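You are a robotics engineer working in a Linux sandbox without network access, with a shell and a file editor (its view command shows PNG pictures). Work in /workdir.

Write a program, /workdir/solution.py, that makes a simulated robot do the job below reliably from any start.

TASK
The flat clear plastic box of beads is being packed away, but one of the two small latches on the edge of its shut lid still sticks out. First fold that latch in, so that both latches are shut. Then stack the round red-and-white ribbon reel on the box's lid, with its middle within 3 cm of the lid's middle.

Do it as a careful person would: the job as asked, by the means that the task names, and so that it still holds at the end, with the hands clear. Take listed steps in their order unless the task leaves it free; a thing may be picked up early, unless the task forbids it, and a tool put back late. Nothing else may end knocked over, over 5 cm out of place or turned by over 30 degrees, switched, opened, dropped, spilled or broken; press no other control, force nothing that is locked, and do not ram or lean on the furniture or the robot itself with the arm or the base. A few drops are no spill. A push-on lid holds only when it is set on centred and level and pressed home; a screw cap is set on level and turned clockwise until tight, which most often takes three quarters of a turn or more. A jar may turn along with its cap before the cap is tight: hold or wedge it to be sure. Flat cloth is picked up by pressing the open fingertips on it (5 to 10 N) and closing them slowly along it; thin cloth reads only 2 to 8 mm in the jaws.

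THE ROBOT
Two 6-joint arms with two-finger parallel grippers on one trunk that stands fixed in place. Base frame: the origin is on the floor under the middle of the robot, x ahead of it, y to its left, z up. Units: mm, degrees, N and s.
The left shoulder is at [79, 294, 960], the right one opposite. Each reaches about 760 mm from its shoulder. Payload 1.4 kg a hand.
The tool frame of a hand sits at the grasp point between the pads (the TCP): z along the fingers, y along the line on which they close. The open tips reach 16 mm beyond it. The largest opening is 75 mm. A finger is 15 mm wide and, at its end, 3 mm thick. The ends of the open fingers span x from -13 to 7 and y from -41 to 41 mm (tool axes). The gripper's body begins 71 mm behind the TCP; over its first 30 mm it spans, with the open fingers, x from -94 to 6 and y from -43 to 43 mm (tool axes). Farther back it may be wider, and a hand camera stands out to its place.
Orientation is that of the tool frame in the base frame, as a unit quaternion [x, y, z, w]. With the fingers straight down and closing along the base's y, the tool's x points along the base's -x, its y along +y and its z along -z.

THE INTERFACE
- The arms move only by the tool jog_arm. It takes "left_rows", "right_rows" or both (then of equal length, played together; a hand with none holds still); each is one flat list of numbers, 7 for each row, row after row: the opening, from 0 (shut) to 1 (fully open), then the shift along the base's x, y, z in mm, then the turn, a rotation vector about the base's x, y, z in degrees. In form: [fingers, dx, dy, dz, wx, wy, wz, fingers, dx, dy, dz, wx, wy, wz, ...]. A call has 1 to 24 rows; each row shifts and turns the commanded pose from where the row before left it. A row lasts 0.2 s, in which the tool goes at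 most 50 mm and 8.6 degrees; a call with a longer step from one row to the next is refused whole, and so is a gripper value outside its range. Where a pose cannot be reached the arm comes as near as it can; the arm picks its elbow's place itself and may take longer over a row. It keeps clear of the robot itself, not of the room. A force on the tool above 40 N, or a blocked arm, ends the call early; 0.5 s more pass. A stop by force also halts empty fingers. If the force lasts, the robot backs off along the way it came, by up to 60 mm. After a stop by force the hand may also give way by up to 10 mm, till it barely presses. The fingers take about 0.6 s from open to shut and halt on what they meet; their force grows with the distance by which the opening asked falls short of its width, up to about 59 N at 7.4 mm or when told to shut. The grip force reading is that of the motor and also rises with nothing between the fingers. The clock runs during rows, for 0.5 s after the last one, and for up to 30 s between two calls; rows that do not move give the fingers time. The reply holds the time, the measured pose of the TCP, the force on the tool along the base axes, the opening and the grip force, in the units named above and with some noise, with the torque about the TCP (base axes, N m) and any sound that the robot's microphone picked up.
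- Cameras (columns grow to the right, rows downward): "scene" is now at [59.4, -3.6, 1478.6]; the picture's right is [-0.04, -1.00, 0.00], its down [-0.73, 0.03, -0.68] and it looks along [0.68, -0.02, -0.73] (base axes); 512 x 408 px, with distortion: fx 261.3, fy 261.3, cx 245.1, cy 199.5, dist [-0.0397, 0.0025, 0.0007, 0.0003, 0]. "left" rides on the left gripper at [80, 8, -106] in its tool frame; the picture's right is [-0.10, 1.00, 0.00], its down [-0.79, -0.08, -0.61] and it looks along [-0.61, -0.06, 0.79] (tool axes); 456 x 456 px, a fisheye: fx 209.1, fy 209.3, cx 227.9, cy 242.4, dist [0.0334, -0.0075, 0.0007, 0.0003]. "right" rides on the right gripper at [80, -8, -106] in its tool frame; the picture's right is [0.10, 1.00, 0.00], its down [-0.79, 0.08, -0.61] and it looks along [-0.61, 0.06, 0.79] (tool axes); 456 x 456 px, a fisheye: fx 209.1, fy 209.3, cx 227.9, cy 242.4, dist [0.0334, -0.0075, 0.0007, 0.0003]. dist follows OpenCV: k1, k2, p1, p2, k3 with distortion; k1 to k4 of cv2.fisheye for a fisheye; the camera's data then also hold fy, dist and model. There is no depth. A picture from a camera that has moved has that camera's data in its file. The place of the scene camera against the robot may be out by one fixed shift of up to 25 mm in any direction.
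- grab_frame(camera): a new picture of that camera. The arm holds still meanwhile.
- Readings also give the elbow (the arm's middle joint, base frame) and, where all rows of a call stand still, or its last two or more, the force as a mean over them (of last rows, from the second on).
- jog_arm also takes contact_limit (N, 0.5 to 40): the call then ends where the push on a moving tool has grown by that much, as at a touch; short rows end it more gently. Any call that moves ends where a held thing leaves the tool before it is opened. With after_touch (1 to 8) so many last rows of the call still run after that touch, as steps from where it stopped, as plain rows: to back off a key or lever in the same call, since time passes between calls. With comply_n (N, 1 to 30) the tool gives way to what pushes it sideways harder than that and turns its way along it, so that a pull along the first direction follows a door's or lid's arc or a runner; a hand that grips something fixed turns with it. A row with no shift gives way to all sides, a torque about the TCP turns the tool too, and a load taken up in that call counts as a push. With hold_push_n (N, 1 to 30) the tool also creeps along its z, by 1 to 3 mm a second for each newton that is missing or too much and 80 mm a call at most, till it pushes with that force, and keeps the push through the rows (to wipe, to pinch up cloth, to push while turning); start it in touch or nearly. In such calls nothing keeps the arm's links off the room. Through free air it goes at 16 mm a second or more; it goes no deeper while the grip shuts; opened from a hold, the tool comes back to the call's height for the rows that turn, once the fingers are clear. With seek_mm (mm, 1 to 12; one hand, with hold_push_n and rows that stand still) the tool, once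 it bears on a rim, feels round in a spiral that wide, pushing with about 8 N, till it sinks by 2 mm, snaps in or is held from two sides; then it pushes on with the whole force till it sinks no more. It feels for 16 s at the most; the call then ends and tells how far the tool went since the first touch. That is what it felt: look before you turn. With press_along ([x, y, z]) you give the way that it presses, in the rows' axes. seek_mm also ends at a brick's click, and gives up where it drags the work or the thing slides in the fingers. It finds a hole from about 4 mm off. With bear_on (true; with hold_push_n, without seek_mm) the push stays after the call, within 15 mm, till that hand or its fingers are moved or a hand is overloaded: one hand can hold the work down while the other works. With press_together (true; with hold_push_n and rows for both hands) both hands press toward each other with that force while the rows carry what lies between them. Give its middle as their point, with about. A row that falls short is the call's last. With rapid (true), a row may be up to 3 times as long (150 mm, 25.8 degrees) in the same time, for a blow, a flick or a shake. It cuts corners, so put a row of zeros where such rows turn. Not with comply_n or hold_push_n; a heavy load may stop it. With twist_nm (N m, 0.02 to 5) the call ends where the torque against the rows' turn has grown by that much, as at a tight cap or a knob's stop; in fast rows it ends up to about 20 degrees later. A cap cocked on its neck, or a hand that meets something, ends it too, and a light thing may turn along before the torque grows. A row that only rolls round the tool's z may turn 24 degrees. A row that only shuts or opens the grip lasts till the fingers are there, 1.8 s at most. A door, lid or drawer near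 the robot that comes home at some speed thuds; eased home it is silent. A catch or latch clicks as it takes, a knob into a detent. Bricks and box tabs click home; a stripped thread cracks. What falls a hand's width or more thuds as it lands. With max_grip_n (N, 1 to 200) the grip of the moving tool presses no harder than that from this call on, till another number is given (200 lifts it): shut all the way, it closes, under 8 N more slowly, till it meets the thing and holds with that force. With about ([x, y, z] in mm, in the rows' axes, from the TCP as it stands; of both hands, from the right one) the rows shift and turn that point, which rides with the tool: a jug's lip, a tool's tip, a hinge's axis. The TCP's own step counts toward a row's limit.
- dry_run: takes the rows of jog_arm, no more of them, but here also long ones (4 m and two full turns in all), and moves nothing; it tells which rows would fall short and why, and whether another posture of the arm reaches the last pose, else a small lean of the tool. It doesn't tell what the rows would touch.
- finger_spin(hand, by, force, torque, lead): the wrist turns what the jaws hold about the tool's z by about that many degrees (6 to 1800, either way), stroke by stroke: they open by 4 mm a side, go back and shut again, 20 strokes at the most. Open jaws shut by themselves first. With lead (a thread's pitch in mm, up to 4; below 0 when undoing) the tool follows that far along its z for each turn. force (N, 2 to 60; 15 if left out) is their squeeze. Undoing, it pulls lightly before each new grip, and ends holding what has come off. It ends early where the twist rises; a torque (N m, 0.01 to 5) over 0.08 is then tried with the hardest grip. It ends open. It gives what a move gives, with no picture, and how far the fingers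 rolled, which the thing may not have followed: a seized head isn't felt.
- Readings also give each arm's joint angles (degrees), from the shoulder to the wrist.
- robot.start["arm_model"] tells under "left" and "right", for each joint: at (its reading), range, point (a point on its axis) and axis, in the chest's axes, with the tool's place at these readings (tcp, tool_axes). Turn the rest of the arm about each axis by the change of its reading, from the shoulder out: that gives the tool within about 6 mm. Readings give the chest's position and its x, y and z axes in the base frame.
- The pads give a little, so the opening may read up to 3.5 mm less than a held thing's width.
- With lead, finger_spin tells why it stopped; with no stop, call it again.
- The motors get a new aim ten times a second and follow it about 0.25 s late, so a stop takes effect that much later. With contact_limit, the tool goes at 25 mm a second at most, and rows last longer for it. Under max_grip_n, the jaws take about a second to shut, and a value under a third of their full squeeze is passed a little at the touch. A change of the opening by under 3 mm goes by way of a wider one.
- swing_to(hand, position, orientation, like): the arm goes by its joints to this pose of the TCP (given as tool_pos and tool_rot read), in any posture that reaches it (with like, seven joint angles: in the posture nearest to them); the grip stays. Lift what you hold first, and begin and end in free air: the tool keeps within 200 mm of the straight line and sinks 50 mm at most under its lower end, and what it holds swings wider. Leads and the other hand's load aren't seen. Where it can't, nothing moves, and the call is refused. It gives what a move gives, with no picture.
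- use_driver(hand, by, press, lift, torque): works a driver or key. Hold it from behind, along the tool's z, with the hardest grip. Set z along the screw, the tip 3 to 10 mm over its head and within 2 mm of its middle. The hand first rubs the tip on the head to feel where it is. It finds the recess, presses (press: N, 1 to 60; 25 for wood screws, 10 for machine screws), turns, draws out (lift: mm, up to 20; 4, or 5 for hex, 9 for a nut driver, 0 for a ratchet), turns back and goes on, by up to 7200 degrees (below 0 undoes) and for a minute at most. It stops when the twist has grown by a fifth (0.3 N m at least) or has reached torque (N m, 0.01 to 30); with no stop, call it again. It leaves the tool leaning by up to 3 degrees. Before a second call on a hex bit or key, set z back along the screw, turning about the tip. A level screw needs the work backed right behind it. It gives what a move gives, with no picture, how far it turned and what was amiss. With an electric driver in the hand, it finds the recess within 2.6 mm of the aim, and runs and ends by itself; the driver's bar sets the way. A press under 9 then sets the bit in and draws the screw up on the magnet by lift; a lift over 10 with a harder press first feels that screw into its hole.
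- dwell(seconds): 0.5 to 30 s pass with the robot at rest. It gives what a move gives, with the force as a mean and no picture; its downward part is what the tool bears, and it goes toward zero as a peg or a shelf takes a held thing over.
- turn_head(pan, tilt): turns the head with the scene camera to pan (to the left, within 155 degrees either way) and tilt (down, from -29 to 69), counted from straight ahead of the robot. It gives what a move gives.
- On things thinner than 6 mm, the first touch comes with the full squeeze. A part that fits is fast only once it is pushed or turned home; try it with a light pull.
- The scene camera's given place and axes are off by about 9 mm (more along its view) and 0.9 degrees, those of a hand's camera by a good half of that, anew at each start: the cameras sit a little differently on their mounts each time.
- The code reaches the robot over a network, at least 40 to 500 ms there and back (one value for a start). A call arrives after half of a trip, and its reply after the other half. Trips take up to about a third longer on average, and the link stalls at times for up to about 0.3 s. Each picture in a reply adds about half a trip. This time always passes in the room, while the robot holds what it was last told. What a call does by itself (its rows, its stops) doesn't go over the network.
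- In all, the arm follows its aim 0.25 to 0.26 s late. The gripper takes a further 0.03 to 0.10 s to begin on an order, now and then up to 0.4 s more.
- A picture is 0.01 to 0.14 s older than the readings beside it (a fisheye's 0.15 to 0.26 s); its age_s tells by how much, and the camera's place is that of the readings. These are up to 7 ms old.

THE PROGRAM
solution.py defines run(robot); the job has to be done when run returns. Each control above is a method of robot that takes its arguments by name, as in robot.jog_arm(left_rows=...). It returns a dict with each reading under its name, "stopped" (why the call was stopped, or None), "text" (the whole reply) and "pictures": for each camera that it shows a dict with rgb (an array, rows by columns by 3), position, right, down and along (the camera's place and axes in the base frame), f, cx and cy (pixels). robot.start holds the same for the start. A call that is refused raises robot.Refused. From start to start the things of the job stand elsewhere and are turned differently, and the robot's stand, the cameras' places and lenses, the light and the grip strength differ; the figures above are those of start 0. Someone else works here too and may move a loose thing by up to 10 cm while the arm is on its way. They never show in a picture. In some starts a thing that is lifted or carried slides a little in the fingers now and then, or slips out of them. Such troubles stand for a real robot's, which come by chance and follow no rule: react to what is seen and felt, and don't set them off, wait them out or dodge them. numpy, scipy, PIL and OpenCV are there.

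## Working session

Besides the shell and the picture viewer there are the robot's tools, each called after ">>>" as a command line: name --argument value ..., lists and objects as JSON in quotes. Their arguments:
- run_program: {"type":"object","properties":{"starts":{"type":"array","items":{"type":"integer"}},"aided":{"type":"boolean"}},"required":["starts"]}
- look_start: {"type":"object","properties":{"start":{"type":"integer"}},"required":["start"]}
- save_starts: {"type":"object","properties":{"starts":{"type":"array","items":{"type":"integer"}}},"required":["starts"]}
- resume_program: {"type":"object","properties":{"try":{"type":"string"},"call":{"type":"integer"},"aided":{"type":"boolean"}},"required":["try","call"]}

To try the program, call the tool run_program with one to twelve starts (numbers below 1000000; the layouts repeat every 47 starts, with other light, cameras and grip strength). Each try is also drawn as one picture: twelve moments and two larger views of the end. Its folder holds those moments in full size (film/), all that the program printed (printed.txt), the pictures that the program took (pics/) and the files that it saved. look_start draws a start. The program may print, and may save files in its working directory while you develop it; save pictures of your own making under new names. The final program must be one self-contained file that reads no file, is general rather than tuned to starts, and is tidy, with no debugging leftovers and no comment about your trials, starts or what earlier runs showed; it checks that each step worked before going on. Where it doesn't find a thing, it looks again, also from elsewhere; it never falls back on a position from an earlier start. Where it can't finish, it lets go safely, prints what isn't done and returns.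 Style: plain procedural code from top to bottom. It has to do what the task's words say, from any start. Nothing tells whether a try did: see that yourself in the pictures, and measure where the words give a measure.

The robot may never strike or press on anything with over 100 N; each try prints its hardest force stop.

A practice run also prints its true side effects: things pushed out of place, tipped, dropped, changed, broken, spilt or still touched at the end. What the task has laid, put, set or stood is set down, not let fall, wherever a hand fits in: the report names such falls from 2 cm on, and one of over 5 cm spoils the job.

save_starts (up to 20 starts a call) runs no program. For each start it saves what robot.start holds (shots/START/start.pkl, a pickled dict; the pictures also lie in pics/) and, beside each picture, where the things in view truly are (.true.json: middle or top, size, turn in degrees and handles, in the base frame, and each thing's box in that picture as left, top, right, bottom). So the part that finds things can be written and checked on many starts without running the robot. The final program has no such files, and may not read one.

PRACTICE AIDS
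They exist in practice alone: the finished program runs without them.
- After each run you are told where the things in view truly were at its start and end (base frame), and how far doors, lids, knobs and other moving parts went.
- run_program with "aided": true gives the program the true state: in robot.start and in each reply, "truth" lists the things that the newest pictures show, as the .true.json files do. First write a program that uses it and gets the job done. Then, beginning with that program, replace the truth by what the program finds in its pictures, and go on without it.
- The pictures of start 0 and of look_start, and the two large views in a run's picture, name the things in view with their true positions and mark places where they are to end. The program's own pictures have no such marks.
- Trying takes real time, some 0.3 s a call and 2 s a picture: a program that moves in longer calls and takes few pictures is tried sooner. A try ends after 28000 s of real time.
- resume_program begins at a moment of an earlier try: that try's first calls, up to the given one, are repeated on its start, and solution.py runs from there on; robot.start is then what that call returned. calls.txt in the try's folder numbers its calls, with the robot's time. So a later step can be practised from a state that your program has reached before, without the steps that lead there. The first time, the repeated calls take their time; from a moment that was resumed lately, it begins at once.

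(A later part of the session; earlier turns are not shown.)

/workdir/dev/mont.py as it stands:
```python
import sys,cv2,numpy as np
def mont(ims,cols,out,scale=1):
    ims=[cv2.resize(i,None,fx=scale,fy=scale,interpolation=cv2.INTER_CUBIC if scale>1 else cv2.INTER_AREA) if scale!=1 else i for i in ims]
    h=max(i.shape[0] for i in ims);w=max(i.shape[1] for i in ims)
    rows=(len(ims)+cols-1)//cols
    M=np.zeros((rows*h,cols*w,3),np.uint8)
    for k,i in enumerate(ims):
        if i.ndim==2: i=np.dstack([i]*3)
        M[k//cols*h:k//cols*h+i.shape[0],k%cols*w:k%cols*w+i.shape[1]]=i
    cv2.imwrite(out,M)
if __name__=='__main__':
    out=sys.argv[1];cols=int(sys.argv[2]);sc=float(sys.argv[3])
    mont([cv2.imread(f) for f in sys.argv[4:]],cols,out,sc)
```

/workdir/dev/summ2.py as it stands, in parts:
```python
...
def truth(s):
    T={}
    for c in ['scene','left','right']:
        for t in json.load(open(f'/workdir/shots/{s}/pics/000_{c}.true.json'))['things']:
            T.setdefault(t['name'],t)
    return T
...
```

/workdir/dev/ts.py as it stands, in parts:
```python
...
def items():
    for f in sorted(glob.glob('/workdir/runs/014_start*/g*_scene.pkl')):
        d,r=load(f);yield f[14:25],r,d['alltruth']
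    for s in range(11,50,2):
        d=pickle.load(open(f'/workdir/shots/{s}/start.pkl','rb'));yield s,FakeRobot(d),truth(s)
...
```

```bash
cd /workdir; cat src/p5_task.py
```

```text
# ---------------------------------------------------------------- looking

def reel_corners(pose):
    circle = (REEL_RADIUS + 1) * turn(np.outer(np.arange(0, 360, 15), UP))[:, 0]
    return pose[0] + np.r_[circle, circle - REEL_HEIGHT * UP] @ pose[1].T


def survey(work):
    """Find the box and the reel with the head camera, the hands out of the way. Returns whether that worked."""
    for arm in work["arms"]:
        park(arm)
    for view in HEAD_VIEWS:
        if view != work["head"]:
            work["robot"].turn_head(pan=view[0], tilt=view[1])
            work["head"] = view
        picture = take_picture(work["robot"], "scene")
        eye = picture["position"] = picture["position"] + work["head_shift"]
        ahead = np.array([400, 0, TABLE_Z])
        reel_score, reel = search(picture, reel_looks, 48, 3, [(ahead + REEL_HEIGHT * UP, np.eye(3))], 520)
        hide(picture, reel_corners(reel))
        box_score, box = search(picture, box_looks, 132, 6, [(ahead + BOX_HEIGHT * UP, np.eye(3))], 500, range(0, 360, 10))
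        _, box = search(picture, box_looks, 132, 3, [box], 12, np.arange(-6, 7, 1.5))
        _log('SURVEY reel %.2f box %.2f' % (reel_score, box_score), reel[0], box[0], round(heading(box[1][:, 0])))  # DEV
        if reel_score > 0.42 and box_score > 0.45:
            raised = eye + (reel[0] - eye) * (1 + BOX_HEIGHT / (reel[0] - eye)[2])
            work["stacked"] = (abs((raised - box[0]) @ box[1])[:2] < BOX_HALF).all()
            if work["touched"]:
                (old_place, old_direction), (place, direction) = planar(work["box"]), planar(box)
                work["shifted"] += place - old_place
                work["turned"] *= direction / old_direction
            work["room"], work["front"] = free_table(picture, box)
            work.update(box=box, reel=raised if work["stacked"] else reel[0], touched=False)
            return True
    return False


def inspect_latches(work):
    """Look at the box from close above. Returns how plainly each latch sticks out, or None."""
    cost, arm, place, axes = plan_view(work["arms"], work["box"])
    if np.isinf(cost):
        return None
    reach_out(work["arms"], arm, 1, place, axes)
    picture = hand_picture(arm)
    box = find_box(picture, work["box"], 70)
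    if box is None:
        return None
    if not work["head_shift"].any():
        shift = work["head_shift"] = flat(box[0] - work["box"][0])
        work.update(box=(work["box"][0] + shift, work["box"][1]), reel=work["reel"] + shift, front=work["front"] + shift[0])
    latches = np.array([sticking_out(picture, box, along) for along in LATCHES])
    return None if np.isnan(latches).any() else latches


# ---------------------------------------------------------------- the box

def approach_wall(work, spot, facing, path, most_overhang):
    """Bring shut fingers over a spot of the lid's edge. Returns the arm, its axes and the wall as it sees it, or None."""
    box = work["box"]
    wall = wall_pose(box, spot, facing)
    cost, arm, axes = plan_stroke(work["arms"], wall, path, most_overhang)
    _log('APPROACH', spot, facing, cost, arm['side'], overhang(axes, wall[1]))  # DEV
    if np.isinf(cost):
        return None
    reach_out(work["arms"], arm, 0, wall[0] + wall[1] @ [0, 12, 55] - leading_tip(axes, wall[1][:, 1]), axes)
    box = find_box(hand_picture(arm), box, 36)
    if box is None:
        return None
    wall = wall_pose(box, spot, facing)
    cost, _, axes = plan_stroke([arm], wall, path, most_overhang + 10)
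    _log('  replanned', cost, overhang(axes, wall[1]))  # DEV
    if np.isinf(cost):
        return None
    move(arm, wall[0] + wall[1] @ [0, 12, 15] - leading_tip(axes, wall[1][:, 1]), axes, 15)
    box = find_box(hand_picture(arm), box, 18)
    if box is None:
        return None
    wall = wall_pose(box, spot, facing)
    return arm, axes, (wall[0] - leading_tip(axes, wall[1][:, 1]), wall[1])


def fold_latch(work, along):
    """Wipe a latch down and inward with the fingertips until it clicks. Returns None if they did not get there."""
    wipe = np.array([[0, 8, 5], [0, 7, -5], [0, 5, -11], [0, 2, -13], [0, -1, -13], [0, -4, -13]])
    ready = approach_wall(work, complex(along, BOX_HALF[1]), 1j, wipe[::2], 10)
    if ready is None:
        return None
    arm, axes, (origin, wall_axes) = ready
    clicks, work["touched"] = arm["clicks"], True
    move_exactly(arm, origin + wall_axes @ wipe[0], axes, 8)
    _log('  at', (tool_pose(arm)[0] - origin) @ wall_axes)  # DEV
    for point in wipe[1:]:
        went = move(arm, origin + wall_axes @ point, axes, 4)
        _log('  at', (tool_pose(arm)[0] - origin) @ wall_axes, 'for', point)  # DEV
        if not went or arm["clicks"] > clicks:
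            break
    move(arm, origin + [[0, 11, -7], [0, 12, 30]] @ wall_axes.T, axes, 8)
    return arm["clicks"] > clicks


def push_box(work, badness):
    """Slide the box by one push on its side, toward a pose of less badness. Returns whether there was such a push."""
    for spot, facing, stroke in plan_pushes(work, badness):
        stroke *= 1j / facing
        stroke = np.array([stroke.real, stroke.imag, 0])
        path = np.array([[0, 16, -12], stroke - 12 * UP])
        if np.isfinite(plan_stroke(work["arms"], wall_pose(work["box"], spot, facing), path, 45)[0]):
            break
    else:
        return False
    _log('PUSH', spot, facing, stroke)  # DEV
    ready = approach_wall(work, spot, facing, path, 45)
    if ready is not None:
        arm, axes, (origin, wall_axes) = ready
        touch = origin + wall_axes @ [0, 11 * np.tan(np.radians(overhang(axes, wall_axes).clip(0, 45))), -12]
        start, end = origin + wall_axes @ path[0], touch + wall_axes @ stroke
        work["touched"] = True
        if move(arm, [start + 20 * wall_axes[:, 2], start], axes, 10) and move(arm, [touch, end], axes, 6):
            move(arm, end + 0.7 * flat(end - tool_pose(arm)[0]).clip(-12, 12), axes, 6)
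        _log('  missed', (end - tool_pose(arm)[0]) @ wall_axes)  # DEV
        clear = tool_pose(arm)[0] - 8 * wall_axes @ unit(stroke)
        move(arm, [clear, clear + 40 * UP], axes, 10)
    return True


def shut_latch(work):
    """Fold in the latch that sticks out; where it faces away out of reach, slide the box round first."""
    def reach_at_latch(place, direction):
        return spare_reach(work["arms"], place + direction * complex(along, BOX_HALF[1]), 1j * direction, FOLD_REACH)

    def badness(place, direction):
        return 3 * (margin + 15 - reach_at_latch(place, direction)).clip(0) + 0.15 * displacement(work, place, direction)

    along, clicked, margin = None, None, 0
    for _ in range(14):
        if not survey(work):
            return False
        if along is None or clicked is not None:
            latches = inspect_latches(work)
            _log('LATCHES', latches, clicked)  # DEV
            if latches is None:
                continue
            if clicked is not None and latches.max() < (0.6 if clicked else 0.3):
                return True
            along, clicked = LATCHES[latches.argmax()], None
        if reach_at_latch(*planar(work["box"])) > margin or not push_box(work, badness):
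            clicked = fold_latch(work, along)
            margin += 8
    return False


def displacement(work, place, direction):
    """How far poses are from where the box stood before the hands moved it, with a degree counted as 1.7 mm."""
    now_place, now_direction = planar(work["box"])
    turned = np.angle(work["turned"] * direction / now_direction, deg=True)
    return np.hypot(abs(work["shifted"] + place - now_place), 1.7 * turned)


def put_box_back(work):
    for _ in range(8):
        _log('DISPLACED', work['shifted'], np.angle(work['turned'], deg=True))  # DEV
        if displacement(work, *planar(work["box"])) < 22:
            break
        if not push_box(work, lambda *pose: 2 * displacement(work, *pose).clip(8)) or not survey(work):
            break
    return displacement(work, *planar(work["box"])) < 48


# ---------------------------------------------------------------- the reel

def slide_reel(work, shift):
    """Slide the reel with the shut fingertips pressed lightly on its top."""
    reel = work["reel"]
    nearest = min(work["arms"], key=lambda arm: np.linalg.norm(reel - arm["base"]))
    for spot in np.outer([0, 8, 16, 24], unit(flat(nearest["base"] - reel))):
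        cost, arm, axes = plan_press(work["arms"], [reel + spot, reel + spot + shift])
        if np.isfinite(cost):
            break
    else:
        return
    _log('SLIDE', shift, spot, cost, arm['side'])  # DEV
    spot = spot - leading_tip(axes, UP)
    reach_out(work["arms"], arm, 0, reel + spot + 60 * UP, axes)
    for height in 22, -6:
        seen = find_reel(hand_picture(arm), reel, 30)
        if seen is None:
            return
        reel, level = seen[0], seen[1][:, 2]
        start = reel + spot + height * UP
        move(arm, start, axes, 10)
    shift = shift - level * (shift @ level)
    end = tool_pose(arm)[0] + shift
    _log('  pressed', tool_pose(arm)[0] - reel - spot)  # DEV
    if move(arm, [start, start + shift], axes, 8):
        move(arm, [start + shift, start + shift + 0.8 * flat(end - tool_pose(arm)[0]).clip(-20, 20)], axes, 8)
    move(arm, tool_pose(arm)[0] + 30 * UP, axes, 10)


def pick_reel(arm, reel, axes):
    """Lower the open fingers behind the reel, slide them along its sides and grip it. Returns whether they hold it."""
    forward = unit(np.cross(axes[:, 1], UP))
    travel(arm, reel - 25 * forward + 65 * UP - axes @ PAD, axes)
    seen = find_reel(hand_picture(arm), reel, 40)
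    if seen is None:
        return False
    axes = turn(-np.degrees(axes[:, 1] @ seen[1][:, 2]).clip(-5, 5) * forward) @ axes
    for back, height in (24, 20), (22, 0), (0, 0):
        move_exactly(arm, seen[0] - back * forward + height * UP - axes @ PAD, axes, 10, 2.5)
        seen = find_reel(hand_picture(arm), seen[0], 12, seen[1][:, 2])
        if seen is None or np.linalg.norm(seen[0] - reel) > 50:
            return False
        _log('  pad from reel', (tool_pose(arm)[0] + tool_pose(arm)[1] @ PAD - seen[0]) @ np.c_[forward, axes[:, 1], UP])  # DEV
    if np.linalg.norm(seen[0] - axes @ PAD - tool_pose(arm)[0]) > 3:
        move_exactly(arm, seen[0] - axes @ PAD, axes, 10, 2.5)
    return set_grip(arm, 0, max_grip_n=25) > 2 * REEL_RADIUS - 12


def holds_reel(arm):
    return arm["grip"] == 0 and arm["reading"][arm["side"] + "_opening"] > REEL_RADIUS


def let_go(arm):
    """Open the fingers and draw them back and up."""
    set_grip(arm, 1)
    position, axes = tool_pose(arm)
    back = position - 15 * unit(np.cross(axes[:, 1], UP))
    move(arm, [back + 8 * UP, back + 45 * UP], axes, 8)


def carry_reel(work, arm, picking, putting, short):
    """Pick the reel up, carry it low and set it down on the lid; or back on the table, if the box has gone."""
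    reach_out(work["arms"], arm, 1, work["box"][0] - short + 85 * UP - putting @ PAD, putting)
    box = find_box(hand_picture(arm), work["box"], 36)
    if box is None:
        return
    if pick_reel(arm, work["reel"], picking):
        picked_at, picking = tool_pose(arm)
        lifted, top = picked_at + (BOX_HEIGHT + 15) * UP, box[0] - short + REEL_HEIGHT * UP
        move(arm, lifted, picking, 12)
    if holds_reel(arm):
        move(arm, top + 15 * UP - putting @ PAD, putting, 20)
    if holds_reel(arm):
        picture, (position, axes) = hand_picture(arm), tool_pose(arm)
        gripped = position + axes @ PAD, axes @ picking.T
        reel = find_reel(picture, gripped[0], 20, gripped[1][:, 2]) or gripped
        hide(picture, reel_corners(reel))
        seen = spot_box(picture, box, 24)
        _log('  held', (reel[0] - position) @ axes)  # DEV
        if seen is not None and np.linalg.norm(seen[0] - box[0]) < 35:
            rest = position + top - reel[0]
            move(arm, [rest + 10 * UP, rest - 6 * UP], putting, 6)
            _log('  set down', tool_pose(arm)[0] - rest)  # DEV
        else:
            move(arm, [lifted, picked_at - 4 * UP], picking, 12)
    let_go(arm)


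def stack_reel(work):
    """Put the reel on the middle of the lid. Returns whether it was seen to lie there."""
    for attempt in range(10):
        miss = flat(work["box"][0] - work["reel"])
        _log('STACK', work['stacked'], miss)  # DEV
        if work["stacked"] and np.linalg.norm(miss) < 15 + min(attempt, 7):
            return True
        cost, *carry = plan_carry(work["arms"], work["reel"], work["box"])
        _log('  carry', cost, carry[0]['side'], np.degrees(np.arccos([-carry[1][2, 2], -carry[2][2, 2]])), carry[3])  # DEV
        if work["stacked"]:
            slide_reel(work, miss)
        elif np.isfinite(cost):
            carry_reel(work, *carry)
        elif (shift := plan_slide(work)) is not None:
            slide_reel(work, shift)
        if not survey(work):
            return False
    return work["stacked"] and np.linalg.norm(flat(work["box"][0] - work["reel"])) < 27


# ---------------------------------------------------------------- the job

def run(robot):
    arms = [make_arm(robot, side) for side in ("left", "right")]
    work = {"robot": robot, "arms": arms, "head": None, "head_shift": np.zeros(3),
            "touched": False, "shifted": 0j, "turned": 1 + 0j}
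    for arm in arms:
        park(arm)
        hand_picture(arm)
        _log('LENS', arm['lens_shift'], arm['clarity'])  # DEV
    if not shut_latch(work):
        print("Not done: the latch is not shut, and the reel is not stacked.")
        return
    if not put_box_back(work):
        print("Not done: the box is not back in its place.")
    if not stack_reel(work):
        print("Not done: the reel is not on the middle of the lid.")
```

```bash
cd /workdir; cut -c1-260 runs/016_start13/dev.log | head -120; ls runs/016_start13 | head -50
```

```text
1 2.3 l park>travel [299.6, 412.4, 961.8] F [2.7, 1.0, 2.0] o 75.2 0.1 | None [740.0, 101.0, 760.0] 27.0 [552.0, -130.0, 758.0] 0
2 GRAB left hand_picture
LENS [ 1.3  4.7 -6. ] 0.7264765
3 6.0 r park>travel [299.7, -411.6, 961.3] F [3.6, -2.2, 2.0] o 74.9 0.2 | None [740.0, 101.0, 760.0] 27.0 [552.0, -130.0, 758.0] 0
4 GRAB right hand_picture
LENS [-0.9 -3.1 -1.4] 0.6723171
6 GRAB scene shut_latch>survey
SURVEY reel 0.72 box 0.72 [ 535. -156.  766.] [720.6  67.5 773. ] 27
7 13.4 l shut_latch>inspect_latches>reach_out>travel [654.4, 130.3, 876.2] F [-5.8, 2.4, 0.4] o 75.2 0.0 | None [740.0, 101.0, 760.0] 27.0 [552.0, -130.0, 758.0] 0
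8 GRAB left shut_latch>inspect_latches>hand_picture
  box score 0.75 [  7.1  31.9 -13.9]
  box share 1.00 [735.6 100.  751.4] [ 5.   2.9 -4.1]
  latch -50 root 0.270 end 0.431
  latch 50 root 0.206 end 0.053
LATCHES [1.  0.3] None
APPROACH (-50.5+64.5j) 1j 29.385926739859073 left -4.211496873605843
9 15.6 l shut_latch>fold_latch>approach_wall>reach_out>travel [647.3, 153.8, 842.6] F [-0.3, -0.8, 1.4] o 0.2 40.2 | 70.0 [740.0, 101.0, 760.0] 27.0 [552.0, -130.0, 758.0] 0
10 GRAB left shut_latch>fold_latch>approach_wall>hand_picture
  box score 0.76 [ -5.4  -2.4 -21.4]
  box share 1.00 [732.8  96.3 752.4] [ 3.8  3.7 -4.3]
  replanned 28.77764049027521 -8.874705391019056
11 17.9 l shut_latch>fold_latch>approach_wall [649.3, 154.1, 789.2] F [-0.3, -0.7, 1.4] o 0.2 39.6 | 70.0 [740.0, 101.0, 760.0] 27.0 [552.0, -130.0, 758.0] 0
12 GRAB left shut_latch>fold_latch>approach_wall>hand_picture
  box score 0.74 [ 2.3 -5.5 -0.5]
  box share 1.00 [735.3  92.7 752.2] [-0.2  0.1 -0.1]
13 19.9 l shut_latch>fold_latch>move_exactly [651.6, 147.7, 775.8] F [-9.4, 2.3, 0.0] o 0.2 38.5 | 70.0 [740.0, 101.0, 760.0] 27.0 [552.0, -130.0, 758.0] 0
14 20.8 l shut_latch>fold_latch>move_exactly [652.9, 146.9, 778.4] F [9.9, -0.8, -2.7] o 0.2 39.3 | 70.0 [740.0, 101.0, 760.0] 27.0 [552.0, -130.0, 758.0] 0
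  at [-0.3  7.9  4.8]
15 22.2 l shut_latch>fold_latch [653.7, 146.9, 770.6] F [6.7, -1.4, 0.2] o 0.2 38.8 | 52.5 [740.0, 101.0, 760.0] 27.0 [552.0, -130.0, 758.0] 0
  at [ 0.7  6.9 -2.9] for [ 0  7 -5]
16 23.6 l shut_latch>fold_latch [652.2, 145.5, 763.1] F [-3.3, 1.7, 2.2] o 0.2 39.3 | 40.2 [740.0, 101.0, 760.0] 27.0 [552.0, -130.0, 758.0] 0
  at [ -0.9   5.6 -10.4] for [  0   5 -11]
17 24.8 l shut_latch>fold_latch [653.3, 143.8, 759.9] F [-2.2, 0.4, 1.0] o 0.2 38.7 | 38.5 [740.0, 101.0, 760.0] 27.0 [552.0, -130.0, 758.0] 0
  at [ -0.4   3.3 -13.4] for [  0   2 -13]
18 25.9 l shut_latch>fold_latch [654.3, 141.7, 757.5] F [-8.4, 2.0, 2.2] o 0.2 39.1 | 20.7 [740.0, 101.0, 760.0] 27.0 [552.0, -130.0, 758.0] 0
  at [ -0.2   0.8 -15.6] for [  0  -1 -13]
19 27.1 l shut_latch>fold_latch [655.9, 139.2, 757.8] F [-6.5, 1.9, 1.5] o 0.2 38.8 heard:click | -0.0 [740.0, 101.0, 760.0] 27.0 [552.0, -130.0, 758.0] 0
  at [  0.3  -2.1 -15. ] for [  0  -4 -13]
20 29.3 l shut_latch>fold_latch [653.2, 147.2, 801.9] F [8.8, -3.3, -2.9] o 0.2 38.7 | -0.0 [740.0, 101.0, 760.0] 27.0 [552.0, -130.0, 758.0] 0
21 30.5 l shut_latch>survey>park>travel [653.2, 145.4, 849.1] F [-2.0, 0.3, -1.8] o 0.2 39.7 | -0.0 [740.0, 101.0, 760.0] 27.0 [552.0, -130.0, 758.0] 0
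22 34.6 l shut_latch>survey>park>travel [302.3, 408.8, 962.7] F [2.3, 0.2, 1.3] o 0.2 39.3 | -0.0 [740.0, 101.0, 760.0] 27.0 [552.0, -130.0, 758.0] 0
23 GRAB scene shut_latch>survey
SURVEY reel 0.73 box 0.68 [ 550. -123.  766.] [735.2  99.  773. ] 25
24 40.1 l shut_latch>inspect_latches>reach_out>travel [669.8, 157.7, 880.4] F [-11.2, 2.6, -0.5] o 74.9 0.1 | -0.0 [740.0, 101.0, 760.0] 27.0 [552.0, -130.0, 758.0] 0
25 GRAB left shut_latch>inspect_latches>hand_picture
  box score 0.76 [ -3.7   4.4 -24.9]
  box share 1.00 [732.  100.3 751.4] [ 4.6  3.7 -2.5]
  latch -50 root 0.368 end -0.035
  latch 50 root 0.274 end 0.047
LATCHES [-0.1  0.2] True
DISPLACED (-0.40960337887565856-0.9680616203804533j) -1.500000000000005
STACK False [185.2 222.    0. ]
  carry 35.68579178978346 left [45. 53.] [ 7.7 -2.3 -0. ]
26 45.0 l stack_reel>carry_reel>reach_out>travel [725.5, 102.3, 864.3] F [5.3, -0.8, 0.9] o 74.9 0.0 | -0.0 [740.0, 101.0, 760.0] 27.0 [552.0, -130.0, 758.0] 0
27 GRAB left stack_reel>carry_reel>hand_picture
  box score 0.69 [ 15.1   8.7 -38. ]
  box share 1.00 [742.1 108.4 743.2] [ 6.1  4.9 -1.3]
28 48.8 l stack_reel>carry_reel>pick_reel>travel [522.2, -102.1, 826.0] F [-4.2, 4.3, 0.7] o 74.9 0.2 | -0.0 [740.0, 101.0, 760.0] 27.0 [552.0, -130.0, 758.0] 0
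29 GRAB left stack_reel>carry_reel>pick_reel>hand_picture
  reel not found 0.18575685
30 50.7 l stack_reel>carry_reel>let_go>set_grip [523.2, -102.4, 827.5] F [-8.4, 6.7, 0.2] o 74.9 0.1 | -0.0 [740.0, 101.0, 760.0] 27.0 [552.0, -130.0, 758.0] 0
31 53.0 l stack_reel>carry_reel>let_go [512.0, -93.3, 870.0] F [0.1, 0.6, -2.4] o 74.9 0.1 | -0.0 [740.0, 101.0, 760.0] 27.0 [552.0, -130.0, 758.0] 0
32 57.8 l stack_reel>survey>park>travel [301.3, 410.7, 962.2] F [1.7, 0.1, 0.2] o 74.9 0.0 | -0.0 [740.0, 101.0, 760.0] 27.0 [552.0, -130.0, 758.0] 0
33 GRAB scene stack_reel>survey
SURVEY reel 0.73 box 0.68 [ 550. -123.  766.] [735.2  99.  773. ] 27
STACK False [185.2 222.    0. ]
  carry 35.68579178978346 left [45. 53.] [ 7.7 -2.3 -0. ]
34 63.9 l stack_reel>carry_reel>reach_out>travel [718.8, 100.0, 841.9] F [10.8, -2.5, -0.8] o 74.9 0.0 | -0.0 [740.0, 101.0, 760.0] 27.0 [552.0, -130.0, 758.0] 0
35 GRAB left stack_reel>carry_reel>hand_picture
  box score 0.14 [ 51.4  33.  -12.5]
36 69.3 l stack_reel>survey>park>travel [293.8, 406.3, 955.8] F [-0.6, -0.3, -3.0] o 74.9 0.0 | -0.0 [740.0, 101.0, 760.0] 27.0 [552.0, -130.0, 758.0] 0
37 GRAB scene stack_reel>survey
SURVEY reel 0.73 box 0.69 [ 550. -123.  766.] [735.2  99.  773. ] 25
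STACK False [185.2 222.    0. ]
  carry 35.68579178978346 left [45. 53.] [ 7.7 -2.3 -0. ]
38 75.2 l stack_reel>carry_reel>reach_out>travel [718.8, 100.6, 842.0] F [11.3, -4.2, -1.6] o 74.9 0.0 | -0.0 [740.0, 101.0, 760.0] 27.0 [552.0, -130.0, 758.0] 0
39 GRAB left stack_reel>carry_reel>hand_picture
  box score 0.09 [-36.1  19.9   4.6]
40 80.8 l stack_reel>survey>park>travel [294.2, 406.7, 955.6] F [-2.6, -1.6, -5.2] o 74.9 0.1 | -0.0 [740.0, 101.0, 760.0] 27.0 [552.0, -130.0, 758.0] 0
41 GRAB scene stack_reel>survey
SURVEY reel 0.73 box 0.69 [ 550. -123.  766.] [735.2  99.  773. ] 27
STACK False [185.2 222.    0. ]
  carry 35.68579178978346 left [45. 53.] [ 7.7 -2.3 -0. ]
42 87.0 l stack_reel>carry_reel>reach_out>travel [715.6, 101.1, 843.8] F [-3.9, 1.2, 0.0] o 74.9 0.1 | -0.0 [740.0, 101.0, 760.0] 27.0 [552.0, -130.0, 758.0] 0
43 GRAB left stack_reel>carry_reel>hand_picture
  box score 0.15 [ 48.7 -77.4 -40.8]
44 92.4 l stack_reel>survey>park>travel [294.2, 406.7, 954.8] F [-2.6, -2.4, -4.1] o 74.9 0.1 | -0.0 [740.0, 101.0, 760.0] 27.0 [552.0, -130.0, 758.0] 0
45 GRAB scene stack_reel>survey
SURVEY reel 0.73 box 0.70 [ 550. -123.  766.] [735.2  99.  773. ] 27
STACK False [185.2 222.    0. ]
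  carry 35.68579178978346 left [45. 53.] [ 7.7 -2.3 -0. ]
46 98.6 l stack_reel>carry_reel>reach_out>travel [718.4, 101.3, 839.9] F [9.3, -2.6, -3.0] o 74.9 0.1 | -0.0 [740.0, 101.0, 760.0] 27.0 [552.0, -130.0, 758.0] 0
47 GRAB left stack_reel>carry_reel>hand_picture
  box score 0.13 [ 59.6  30.1 -12.8]
48 100.6 l stack_reel>survey>park>travel [721.3, 99.1, 868.5] F [5.6, -1.6, 0.3] o 74.9 0.0 | -0.0 [740.0, 101.0, 760.0] 27.0 [552.0, -130.0, 758.0] 0
49 105.1 l stack_reel>survey>park>travel [294.6, 406.1, 955.3] F [-2.2, -1.2, -3.7] o 74.9 0.1 | -0.0 [740.0, 101.0, 760.0] 27.0 [552.0, -130.0, 758.0] 0
50 GRAB scene stack_reel>survey
SURVEY reel 0.73 box 0.71 [ 550. -123.  766.] [735.2  99.  773. ] 27
STACK False [185.2 222.    0. ]
  carry 35.68579178978346 left [45. 53.] [ 7.7 -2.3 -0. ]
51 111.2 l stack_reel>carry_reel>reach_out>travel [717.6, 100.2, 840.5] F [10.1, -2.8, -0.9] o 74.9 0.1 | -0.0 [740.0, 101.0, 760.0] 27.0 [552.0, -130.0, 758.0] 0
52 GRAB left stack_reel>carry_reel>hand_picture
  box score 0.14 [ 60.1  30.3 -12.5]
53 116.7 l stack_reel>survey>park>travel [295.8, 405.9, 956.4] F [-3.3, -2.3, -4.6] o 74.9 0.0 | -0.0 [740.0, 101.0, 760.0] 27.0 [552.0, -130.0, 758.0] 0
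54 GRAB scene stack_reel>survey
SURVEY reel 0.73 box 0.70 [ 550. -123.  766.] [735.2  99.  773. ] 27
STACK False [185.2 222.    0. ]
  carry 35.68579178978346 left [45. 53.] [ 7.7 -2.3 -0. ]
55 123.0 l stack_reel>carry_reel>reach_out>travel [714.3, 99.9, 825.8] F [2.9, -1.1, -2.0] o 74.9 0.0 | -0.0 [740.0, 101.0, 760.0] 27.0 [552.0, -130.0, 758.0] 0
56 GRAB left stack_reel>carry_reel>hand_picture
  box score 0.16 [ 47.4  39.8 -10.2]
57 124.9 l stack_reel>survey>park>travel [713.6, 98.7, 865.7] F [-5.9, 2.7, 0.7] o 74.9 0.0 | -0.0 [740.0, 101.0, 760.0] 27.0 [552.0, -130.0, 758.0] 0
58 129.5 l stack_reel>survey>park>travel [293.9, 407.1, 954.8] F [-2.8, -1.4, -3.6] o 74.9 0.0 | -0.0 [740.0, 101.0, 760.0] 27.0 [552.0, -130.0, 758.0] 0
59 GRAB scene stack_reel>survey
SURVEY reel 0.73 box 0.70 [ 550. -123.  766.] [735.2  99.  773. ] 27
STACK False [185.2 222.    0. ]
  carry 35.68579178978346 left [45. 53.] [ 7.7 -2.3 -0. ]
60 135.7 l stack_reel>carry_reel>reach_out>travel [716.9, 101.8, 838.4] F [11.7, -3.7, -2.7] o 74.9 0.1 | -0.0 [740.0, 101.0, 760.0] 27.0 [552.0, -130.0, 758.0] 0
61 GRAB left stack_reel>carry_reel>hand_picture
  box score 0.14 [ 42.6 -71.3 -41.5]
calls.txt
dev.log
film
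film.png
g002_left.pkl
g004_right.pkl
g006_scene.pkl
g008_left.pkl
g010_left.pkl
g012_left.pkl
g023_scene.pkl
g025_left.pkl
g027_left.pkl
g029_left.pkl
g033_scene.pkl
g035_left.pkl
g037_scene.pkl
g039_left.pkl
g041_scene.pkl
g043_left.pkl
g045_scene.pkl
g047_left.pkl
g050_scene.pkl
g052_left.pkl
g054_scene.pkl
g056_left.pkl
g059_scene.pkl
g061_left.pkl
g064_scene.pkl
g066_left.pkl
g068_scene.pkl
g070_left.pkl
g072_scene.pkl
pics
printed.txt
solution.py
```

```bash
cd /workdir; cat dev/vis.py dev/cam.py dev/tr.py dev/tr2.py dev/summ2.py
```

```text
import sys,pickle,glob,numpy as np,cv2,warnings,time
sys.path.insert(0,'/workdir/dev')
from mont import mont
for f in ['p1_head','p2_motion','p3_vision','p4_plan']: exec(compile(open(f'/workdir/src/{f}.py').read(),f,'exec'))
np.set_printoptions(precision=2,suppress=True,linewidth=200)
class FakeRobot:
    def __init__(s,d,start=None): s.d=d;s.start=start
    def grab_frame(s,camera): return s.d
START0=pickle.load(open('/workdir/shots/0/start.pkl','rb'))
def load(f):
    d=pickle.load(open(f,'rb'));c=next(iter(d['pictures']));r=FakeRobot(d,START0)
    if c=='scene': return d,r
    a=make_arm(r,c);a['reading']=d['state'];a['lens_shift']=d.get('shift',{}).get(c,np.zeros(3));return d,a
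def truebox(d):
    T=d['alltruth']['bead box'];b=np.array(T['centre']);b[2]=772;return b,turn(T['yaw']*UP)
def u8(im): return np.nan_to_num(im).clip(0,255).astype(np.uint8)[...,::-1].copy()
_log=print
import numpy as np,cv2,pickle
from scipy.spatial.transform import Rotation as Rot
def axes(p): return np.array([p['right'],p['down'],p['along']],float)
def project(p,P):
    P=np.asarray(P,float);c=(P-p['position'])@axes(p).T;k=p['dist']
    if p['model']=='fisheye':
        r=np.hypot(c[...,0],c[...,1])+1e-9;t=np.arctan2(r,c[...,2]);t2=t*t
        s=t*(1+t2*(k[0]+t2*(k[1]+t2*(k[2]+t2*k[3]))))/r;x,y=c[...,0]*s,c[...,1]*s
    else:
        z=np.maximum(c[...,2],1);a,b=c[...,0]/z,c[...,1]/z;r2=a*a+b*b;s=1+r2*(k[0]+r2*(k[1]+r2*k[4]))
        x=a*s+2*k[2]*a*b+k[3]*(r2+2*a*a);y=b*s+k[2]*(r2+2*b*b)+2*k[3]*a*b
    return np.stack([p['f']*x+p['cx'],p['fy']*y+p['cy']],-1)
def overlay(d,sc=2,rot=True,draw=True):
    c,p=next(iter(d['pictures'].items()));im=cv2.resize(np.asarray(p['rgb'])[...,::-1].copy(),None,fx=sc,fy=sc,interpolation=cv2.INTER_CUBIC)
    def pts(P,col):
        for q in project(p,P): cv2.circle(im,tuple(int(v) for v in (q+.5)*sc),1,col,-1)
    T=d.get('alltruth',{})
    if draw and 'bead box' in T:
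        b=np.array(T['bead box']['centre']);y=np.radians(T['bead box']['yaw']);b[2]=772
        u=np.array([np.cos(y),np.sin(y),0]);n=np.array([-u[1],u[0],0])
        pts([b+i*92*u+j*65.5*n for i in(-1,1) for j in(-1,1)]+[b-51*u+65*n],(0,255,0))
    if draw and 'ribbon reel' in T:
        a=np.linspace(0,6.28,12);pts(np.array(T['ribbon reel']['centre'])+np.c_[36*np.cos(a),36*np.sin(a),8+0*a],(0,255,0))
    if draw and c!='scene':
        s=d['state'];R=Rot.from_quat(s[c+'_tool_rot']).as_matrix();t=np.array(s[c+'_tool_pos']);o=s[c+'_opening']/2
        pts([t+R@[0,i*o,z] for i in(-1,1) for z in(0,16)],(0,255,255))
    return im[::-1,::-1].copy() if rot and c!='scene' else im
if __name__=='__main__':
    import sys
    from mont import mont
    out=sys.argv[1];cols=int(sys.argv[2]);sc=float(sys.argv[3]);x0,y0,x1,y1=[int(int(v)*sc) for v in sys.argv[4].split(',')]
    ims=[]
    for f in sys.argv[5:]:
        im=overlay(pickle.load(open(f,'rb')),sc)[y0:y1,x0:x1].copy()
        cv2.putText(im,f.replace('runs/','')[:-4],(4,14),0,.45,(0,255,255),1);ims.append(im)
    mont(ims,cols,out)
from vis import *
for s in [0,1,10,3,4,5,6,7,8,9]:
    fs=sorted(glob.glob(f'/workdir/runs/014_start{s}/g*.pkl'));cal={}
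    for f in fs[1:]:
        d,a=load(f);hand_picture(a)
        if a['clarity']>cal.get(a['side'],(-2,))[0]: cal[a['side']]=a['clarity'],a['lens_shift']
    print(s,cal)
    for i,f in enumerate(fs[1:]):
        d,a=load(f);a['clarity'],a['lens_shift']=cal[a['side']];t0=time.time();p=hand_picture(a)
        if i<(1 if s==8 else 3):
            g=truebox(d);r=find_box(p,(g[0]+[40,-60,0],g[1]),130,24)
        else: r=find_reel(p,np.array(d['alltruth']['ribbon reel']['centre'])+[-40,60,8],130)
        if r is None: print('FAIL',f)
print(time.time()-t0)
from vis import *
import vis
if len(sys.argv)>1: vis.RIBBON_RADIUS=float(sys.argv[1])
for f in sorted(glob.glob('/workdir/runs/015_start*/g*t.pkl')):
    d,a=load(f);a['clarity']=1
    if 'carry_reel' in d['who'] and 'lid' not in d['who']:
        t0=time.time();p=hand_picture(a);t,R=tool_pose(a);g=np.array(d['alltruth']['ribbon reel']['centre'])+[6,-9,12]
        r=find_reel(p,g,30)
        if r and 'pick' not in d['who']: print('     held',(r[0]-t)@R)
print(time.time()-t0)
import json,pickle,glob,os,sys,numpy as np
def truth(s):
    T={}
    for c in ['scene','left','right']:
        for t in json.load(open(f'/workdir/shots/{s}/pics/000_{c}.true.json'))['things']:
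            T.setdefault(t['name'],t)
    return T
if __name__=='__main__':
  L=np.array([60,300]);R=np.array([60,-300])
  for s in sorted(int(x) for x in os.listdir('shots')):
    T=truth(s)
    b=np.array(T['bead box']['centre'][:2]);y=np.radians(T['bead box']['yaw']);r=np.array(T['ribbon reel']['centre'][:2])
    u=np.array([np.cos(y),np.sin(y)]);n=np.array([-u[1],u[0]])
    la=b-51*u+66*n
    d=lambda p:(int(np.linalg.norm(p-L)),int(np.linalg.norm(p-R)))
    ang=lambda B:int(np.degrees(np.arctan2(((la-B)[0]*n[1]-(la-B)[1]*n[0]),(la-B)@n)))
    print(s,'box',b,T['bead box']['yaw'],d(b),'latch',d(la),'normal vs radial',ang(L),ang(R),'reel',r,d(r),T['bead box']['foot_top_z'][0],[(k[:1],v['now']) for k,v in T.items() if 'latch' in k])
```

```bash
cd /workdir; for d in runs/015* runs/016*; do echo $d $(grep 'box share' $d/dev.log | sed 's/\[ */[/g' | awk '{gsub(/\]/,"",$6); printf "%s ", $6}') '| reel' $(grep 'reel score' $d/dev.log | sed 's/\[ */[/g' | awk '{gsub(/\]/,"",$8); printf "%s ", $8}') | cut -c1-330; done; cd dev; python3 - <<'E'
from summ2 import truth
import collections
H=collections.defaultdict(list)
for s in range(47):
    for k,v in truth(s).items():
        if 'foot_top_z' in v: H[k].append((v['foot_top_z'][1],v['centre'][0],v['centre'][1]))
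import numpy as np
for k,v in H.items():
    v=np.array(v);print(k,len(v),'top',v[:,0].min(),v[:,0].max(),'x',v[:,1].min(),v[:,1].max(),'y',v[:,2].min(),v[:,2].max())
E
```

```text
runs/015_start0 | reel 765.3 778.6 764.6 765.6 766.3 765.5 808.3 817.1 818.
runs/015_start7 | reel 766.2 767. 766.8 766. 814.2 814. 814. 788.4 788.7
runs/016_start1 776.3 775.2 775.2 775.8 | reel
runs/016_start13 751.4 752.4 752.2 751.4 743.2 | reel
runs/016_start34 782.9 779.1 777.4 778.6 778.5 788.3 794.5 777.3 779.3 791.4 792.8 790.5 789.9 779.2 777.9 791.1 790.3 780.4 791.2 791.2 778.1 777.6 778.1 779.5 774.1 781.8 788.6 793.8 792.2 791.9 776.2 777.5 772.8 771.7 790.4 790.3 | reel 775. 775.1 773.5 773.2 772.6 817.8
runs/016_start4 780. 780.3 780.1 779.7 777.7 777.8 779.2 778.7 778. 777.9 778.5 779.5 778.7 778.5 | reel 770.5 769.6 751.9 770.8 769.2 751.2 770.5 769.2 754.4 770.6 769.6 753.3 769.6 770.2 751.3 770.4 771.4 764.6 771.1 772.1 754.1 771.2 770.7 755.6 770.9 771. 751.1 771.5 770.8 756. 760.6
runs/016_start6 773.1 783.9 786.2 772.7 770.1 | reel 760.4 760. 760. 762.4 799.5
runs/016_start8 778.1 774.7 775. 769.7 769.4 766.5 765.8 766.2 766.3 777.1 776.9 778.7 777.7 777.6 774.2 774.5 770.9 771.1 774.3 776.8 792.9 | reel 777.8 777.8 777.7 777.4 820.5
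ribbon reel 47 top 766.0 766.0 x 392.0 726.0 y -308.0 4.0
bead box 47 top 771.0 771.0 x 442.0 740.0 y -53.0 254.0
elastic cord hank 8 top 758.0 758.0 x 380.0 616.0 y 38.0 253.0
index card 9 top 752.0 752.0 x 680.0 780.0 y 300.0 400.0
tailor's chalk 6 top 757.0 757.0 x 661.0 761.0 y -418.0 -318.0
```

```bash
cd /workdir; python3 dev/summ2.py | head -47 | sed 's/normal vs radial/nvr/' | cut -c1-125 | sed 's/ 7[45][0-9].*$//'
```

```text
0 box [540. 129.] 146.0 (509, 643) latch (547, 595) nvr -96 -159 reel [ 664. -164.] (761, 619)
1 box [543. 149.] 131.0 (506, 659) latch (521, 593) nvr -112 -177 reel [726.   4.] (728, 732)
2 box [492. 131.] 61.0 (463, 610) latch (393, 545) nvr 178 100 reel [ 480. -111.] (587, 460)
3 box [442. -53.] -160.0 (520, 454) latch (602, 495) nvr -28 -94 reel [ 571. -242.] (744, 514)
4 box [660. 164.] 52.0 (615,
5 box [547. 236.] 96.0 (491, 724) latch (443, 641) nvr -158 137 reel [665. -15.] (682, 668)
6 box [489. 117.] -140.0 (466, 598) latch (548, 648) nvr -28 -88 reel [ 397. -139.] (553, 373)
7 box [559. 148.] 159.0 (521, 670) latch (572, 639) nvr -87 -146 reel [ 497. -203.] (666, 447)
8 box [572. 190.] -108.0 (523, 708) latch (596, 785) nvr -10 -59 reel [673. -75.] (718, 652)
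9 box [662. 130.] -38.0 (625, 739) latch (608, 791) nvr 60 11 reel [591. -95.] (661, 569)
10 box [687. 148.] 18.0 (645, 770) latch (567,
11 box [667. 161.] 144.0 (622, 762) latch (648, 716) nvr -105 -157 reel [ 479. -106.] (583, 461)
12 box [515.  50.] 36.0 (519, 574) latch (438, 529) nvr 157 81 reel [ 507. -287.] (737, 447)
13 box [740. 101.] 27.0 (708, 789) latch (626,
14 box [616. -25.] -158.0 (644, 620) latch (727, 669) nvr -37 -88 reel [ 625. -308.] (829, 565)
15 box [583. 127.] -3.0 (550, 675) latch (486, 686) nvr 99 40 reel [ 492. -142.] (618, 459)
16 box [686. 254.] -173.0 (627, 835) latch (692, 844) nvr -74 -118 reel [ 491. -138.] (614, 460)
17 box [565. 105.] 78.0 (541, 647) latch (488, 566) nvr -163 127 reel [500. -94.] (590, 485)
18 box [590.  79.] 93.0 (574, 651) latch (541, 568) nvr -146 148 reel [ 588. -163.] (702, 545)
19 box [530.  53.] 15.0 (530, 587) latch (448, 570) nvr 130 60 reel [ 562. -102.] (643, 539)
20 box [728.  -2.] 93.0 (733, 731) latch (701, 651) nvr -146 161 reel [ 696. -204.] (811, 643)
21 box [608. 185.] 165.0 (559, 731) latch (611, 709) nvr -86 -140 reel [ 702. -118.] (766, 667)
22 box [473. 119.] 70.0 (450, 588) latch (392, 515) nvr -168 110 reel [ 595. -166.] (709, 551)
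23 box [517. 177.] -34.0 (473, 660) latch (453, 719) nvr 61 4 reel [ 532. -129.] (637, 502)
24 box [567. 130.] 75.0 (534, 664) latch (475, 585) nvr -169 122 reel [693. -94.] (745, 665)
25 box [569. 167.] -132.0 (526, 690) latch (608,
26 box [587. 161.] 151.0 (545, 700) latch (583, 659) nvr -96 -154 reel [672. -68.] (714, 654)
27 box [629. -10.] -175.0 (647, 638) latch (727, 666) nvr -54 -105 reel [ 449. -152.] (596, 416)
28 box [609.  79.] 178.0 (591, 667) latch (663, 673) nvr -66 -119 reel [ 537. -242.] (722, 480)
29 box [540. 165.] -132.0 (498, 668) latch (580, 726) nvr -27 -81 reel [ 723. -195.] (827, 671)
30 box [608. 170.] -148.0 (563, 721) latch (646, 765) nvr -43 -93 reel [638. -66.] (684, 623)
31 box [476. 183.] 122.0 (432, 637) latch (433, 560) nvr -121 165 reel [687. -22.] (704, 685)
32 box [620. 154.] -170.0 (578, 720) latch (653, 738) nvr -61 -112 reel [609. -97.] (677, 585)
33 box [709. -33.] 40.0 (729, 701) latch (649, 634) nvr 159 103 reel [ 547. -218.] (710, 493)
34 box [672. 117.] -131.0 (638,
35 box [636.  44.] -35.0 (630, 670) latch (597, 714) nvr 71 18 reel [ 411. -153.] (573, 380)
36 box [688.  -7.] -2.0 (699, 692) latch (626, 682) nvr 110 56 reel [ 471. -259.] (693, 413)
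37 box [499.  98.] 121.0 (483, 592) latch (495, 519) nvr -114 172 reel [ 556. -162.] (677, 514)
38 box [647.  56.] -58.0 (635, 686) latch (637,
39 box [583. 160.] -124.0 (541, 696) latch (621, 764) nvr -21 -71 reel [ 594. -145.] (695, 556)
40 box [624.  68.] 144.0 (609, 673) latch (648, 633) nvr -96 -152 reel [ 508. -142.] (629, 475)
41 box [445. 193.] -14.0 (399, 625) latch (352, 669) nvr 80 17 reel [ 392. -119.] (534, 378)
42 box [620. 152.] 118.0 (579, 719) latch (571, 646) nvr -128 172 reel [ 422. -102.] (540, 412)
43 box [690. 112.] -70.0 (657,
44 box [670.  95.] -6.0 (643, 726) latch (581, 733) nvr 97 44 reel [ 688. -201.] (803, 635)
45 box [615. 162.] -53.0 (571, 722) latch (579, 791) nvr 42 -6 reel [395. -96.] (518, 392)
46 box [736.  71.] 91.0 (713, 771) latch (672, 689) nvr -154 153 reel [ 706. -174.] (801, 658)
```

```bash
cd /workdir; tail -32 runs/016_start4/dev.log | cut -c1-290 | sed 's/stack_reel>//; s/carry_reel>//'; grep -h -o 'out of reach.\{0,120\}' runs/*/dev.log | sort | uniq -c | sort -rn | head
```

```text
147 247.8 l pick_reel>travel [610.5, 5.3, 833.6] F [2.3, -0.6, 2.4] o 74.2 0.0 | 0.1 [660.0, 164.0, 760.0] 52.0 [632.0, -12.0, 758.0] 0
148 GRAB left pick_reel>hand_picture
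  reel score 0.84 rest 0.07 [632.5 -17.3 771.5] [-1.4  1.7] [0.3 1.1 0.2]
149 250.3 l pick_reel>move_exactly [609.5, -0.1, 794.2] F [0.7, 0.2, 2.1] o 74.2 0.1 | 0.1 [660.0, 164.0, 760.0] 52.0 [632.0, -12.0, 758.0] 0
150 GRAB left pick_reel>hand_picture
  reel score 0.84 rest 0.13 [632.9 -17.6 770.8] [-2.   1.7] [ 0.7 -0.6  1.2]
  pad from reel [-24.9  -1.1  20.6]
151 252.4 l pick_reel>move_exactly [612.6, -3.1, 775.1] F [-1.7, 1.5, 2.1] o 74.2 0.0 | 0.1 [660.0, 164.0, 760.0] 52.0 [632.0, -12.0, 758.0] 0
152 GRAB left pick_reel>hand_picture
  reel score 0.87 rest 0.12 [670.4 -40.9 756. ] [ 1.9 -5.8] [ 37.5 -23.4 -14.7]
  pad from reel [-64.5  -6.5  16.3]
153 255.5 l pick_reel>move_exactly [645.3, -24.7, 770.0] F [-13.1, 7.8, 4.3] o 74.2 0.1 | 0.1 [660.0, 164.0, 760.0] 52.0 [632.0, -12.0, 758.0] 0
154 256.7 l pick_reel>move_exactly [649.7, -27.3, 770.3] F [-4.3, 4.3, 5.2] o 74.2 0.2 | 0.1 [660.0, 164.0, 760.0] 52.0 [632.0, -12.0, 758.0] 0
155 257.6 l pick_reel>move_exactly [651.5, -28.6, 770.8] F [-0.4, 0.9, 4.0] o 74.4 0.0 left hand out of reach, approached as fa:row 1 (row 1: the arm is stretched; short by 6.0 mm and 1.0 degrees) | 0.1 [660.0, 164.0, 760.0] 52.0 [632.0, -12.0, 758.0] 0
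156 GRAB left pick_reel>hand_picture
  reel score 0.87 rest 0.12 [654.1 -28.2 760.6] [ 0.1 -5.5] [10.7 -2.1 -2.7]
  pad from reel [ 2.5 -2.   7.4]
157 259.4 l pick_reel>move_exactly [651.4, -28.6, 770.6] F [-0.2, 2.8, 5.6] o 74.4 0.1 left hand out of reach, approached as fa:row 1 (row 1: the arm is stretched; short by 15.0 mm and 1.0 degrees) | 0.1 [660.0, 164.0, 760.0] 52.0 [632.0, -12.0, 758.0] 0
158 261.2 l pick_reel>set_grip [655.0, -34.2, 770.5] F [1.2, 0.4, 4.1] o 64.8 21.1 | 0.1 [660.0, 164.0, 760.0] 52.0 [636.0, -16.0, 758.0] 0
159 262.0 l carry_reel [655.5, -35.1, 771.2] F [0.5, 0.9, 2.6] o 64.8 21.0 left hand out of reach, approached as fa:row 1 (row 1: the arm is stretched; short by 11.0 mm and 1.0 degrees) | 0.1 [660.0, 164.0, 760.0] 52.0 [636.0, -17.0, 758.0] 0
160 265.9 l carry_reel [657.7, 155.3, 785.6] F [3.8, -1.0, 0.5] o 38.6 0.0 stopped in row 11 (left hand):the held thing left the tool; the commanded pose is now the measured one | 0.0 [660.0, 289.0, 760.0] 31.0 [627.0, 153.0, 758.0] 0
161 GRAB left hand_picture
  reel not found 0.2281677
  box score 0.19 [-68.  -15.7  11.3]
  held [-1.  0.  5.]
162 270.5 l carry_reel [653.3, -25.4, 790.7] F [1.1, 0.1, 0.3] o 0.2 18.2 left hand out of reach, approached as fa:row 16 (row 16: the arm is stretched; short by 12.0 mm and 2.0 degrees) | 0.0 [660.0, 289.0, 760.0] 30.0 [626.0, 153.0, 758.0] 0
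163 272.3 l let_go>set_grip [653.0, -25.3, 789.3] F [-0.7, 0.3, 0.0] o 75.0 0.1 | 0.0 [660.0, 289.0, 760.0] 30.0 [626.0, 153.0, 758.0] 0
164 274.6 l let_go [648.6, -24.2, 830.0] F [2.0, 0.3, -1.1] o 75.0 0.1 | 0.0 [660.0, 289.0, 760.0] 30.0 [626.0, 153.0, 758.0] 0
165 275.4 l survey>park>travel [652.4, -28.7, 857.8] F [-2.8, 2.4, 0.9] o 75.0 0.1 left hand out of reach, approached as fa:row 1 (row 1: the arm is stretched; short by 4.0 mm and 0.0 degrees) | -0.0 [660.0, 289.0, 760.0] 30.0 [626.0, 153.0, 758.0] 0
166 280.2 l survey>park>travel [304.0, 400.2, 944.8] F [2.9, 0.5, -0.1] o 75.0 0.0 | -0.0 [660.0, 289.0, 760.0] 30.0 [626.0, 153.0, 758.0] 0
167 GRAB scene survey
SURVEY reel 0.63 box 0.66 [628. 150. 766.] [664. 282. 773.] 30
      2 out of reach, approached as f:row 1 (row 1: the arm would meet the other arm; short by 17.0 mm and 2.0 degrees) | -0.0 [559.0, 149.0
      1 out of reach, approached as fa:row 16 (row 16: the arm is stretched; short by 12.0 mm and 2.0 degrees) | 0.0 [660.0, 289.0, 760.0] 3
      1 out of reach, approached as fa:row 1 (row 1: the arm is stretched; short by 6.0 mm and 1.0 degrees) | 0.1 [660.0, 164.0, 760.0] 52.0
      1 out of reach, approached as fa:row 1 (row 1: the arm is stretched; short by 4.0 mm and 0.0 degrees) | -0.0 [660.0, 289.0, 760.0] 30.
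      1 out of reach, approached as fa:row 1 (row 1: the arm is stretched; short by 15.0 mm and 1.0 degrees) | 0.1 [660.0, 164.0, 760.0] 52.
      1 out of reach, approached as fa:row 1 (row 1: the arm is stretched; short by 11.0 mm and 1.0 degrees) | 0.1 [660.0, 164.0, 760.0] 52.
      1 out of reach, approached as f:row 20 (row 20: the arm would meet the other arm; short by 19.0 mm and 2.0 degrees) | 0.1 [540.0, 129.
      1 out of reach, approached as f:row 18 (row 18: the arm would meet the other arm; short by 11.0 mm and 1.0 degrees) | -0.0 [559.0, 149
      1 out of reach, approached as f:row 1 (row 1: the arm would meet the other arm; short by 11.0 mm and 1.0 degrees) | -0.0 [559.0, 149.0
```

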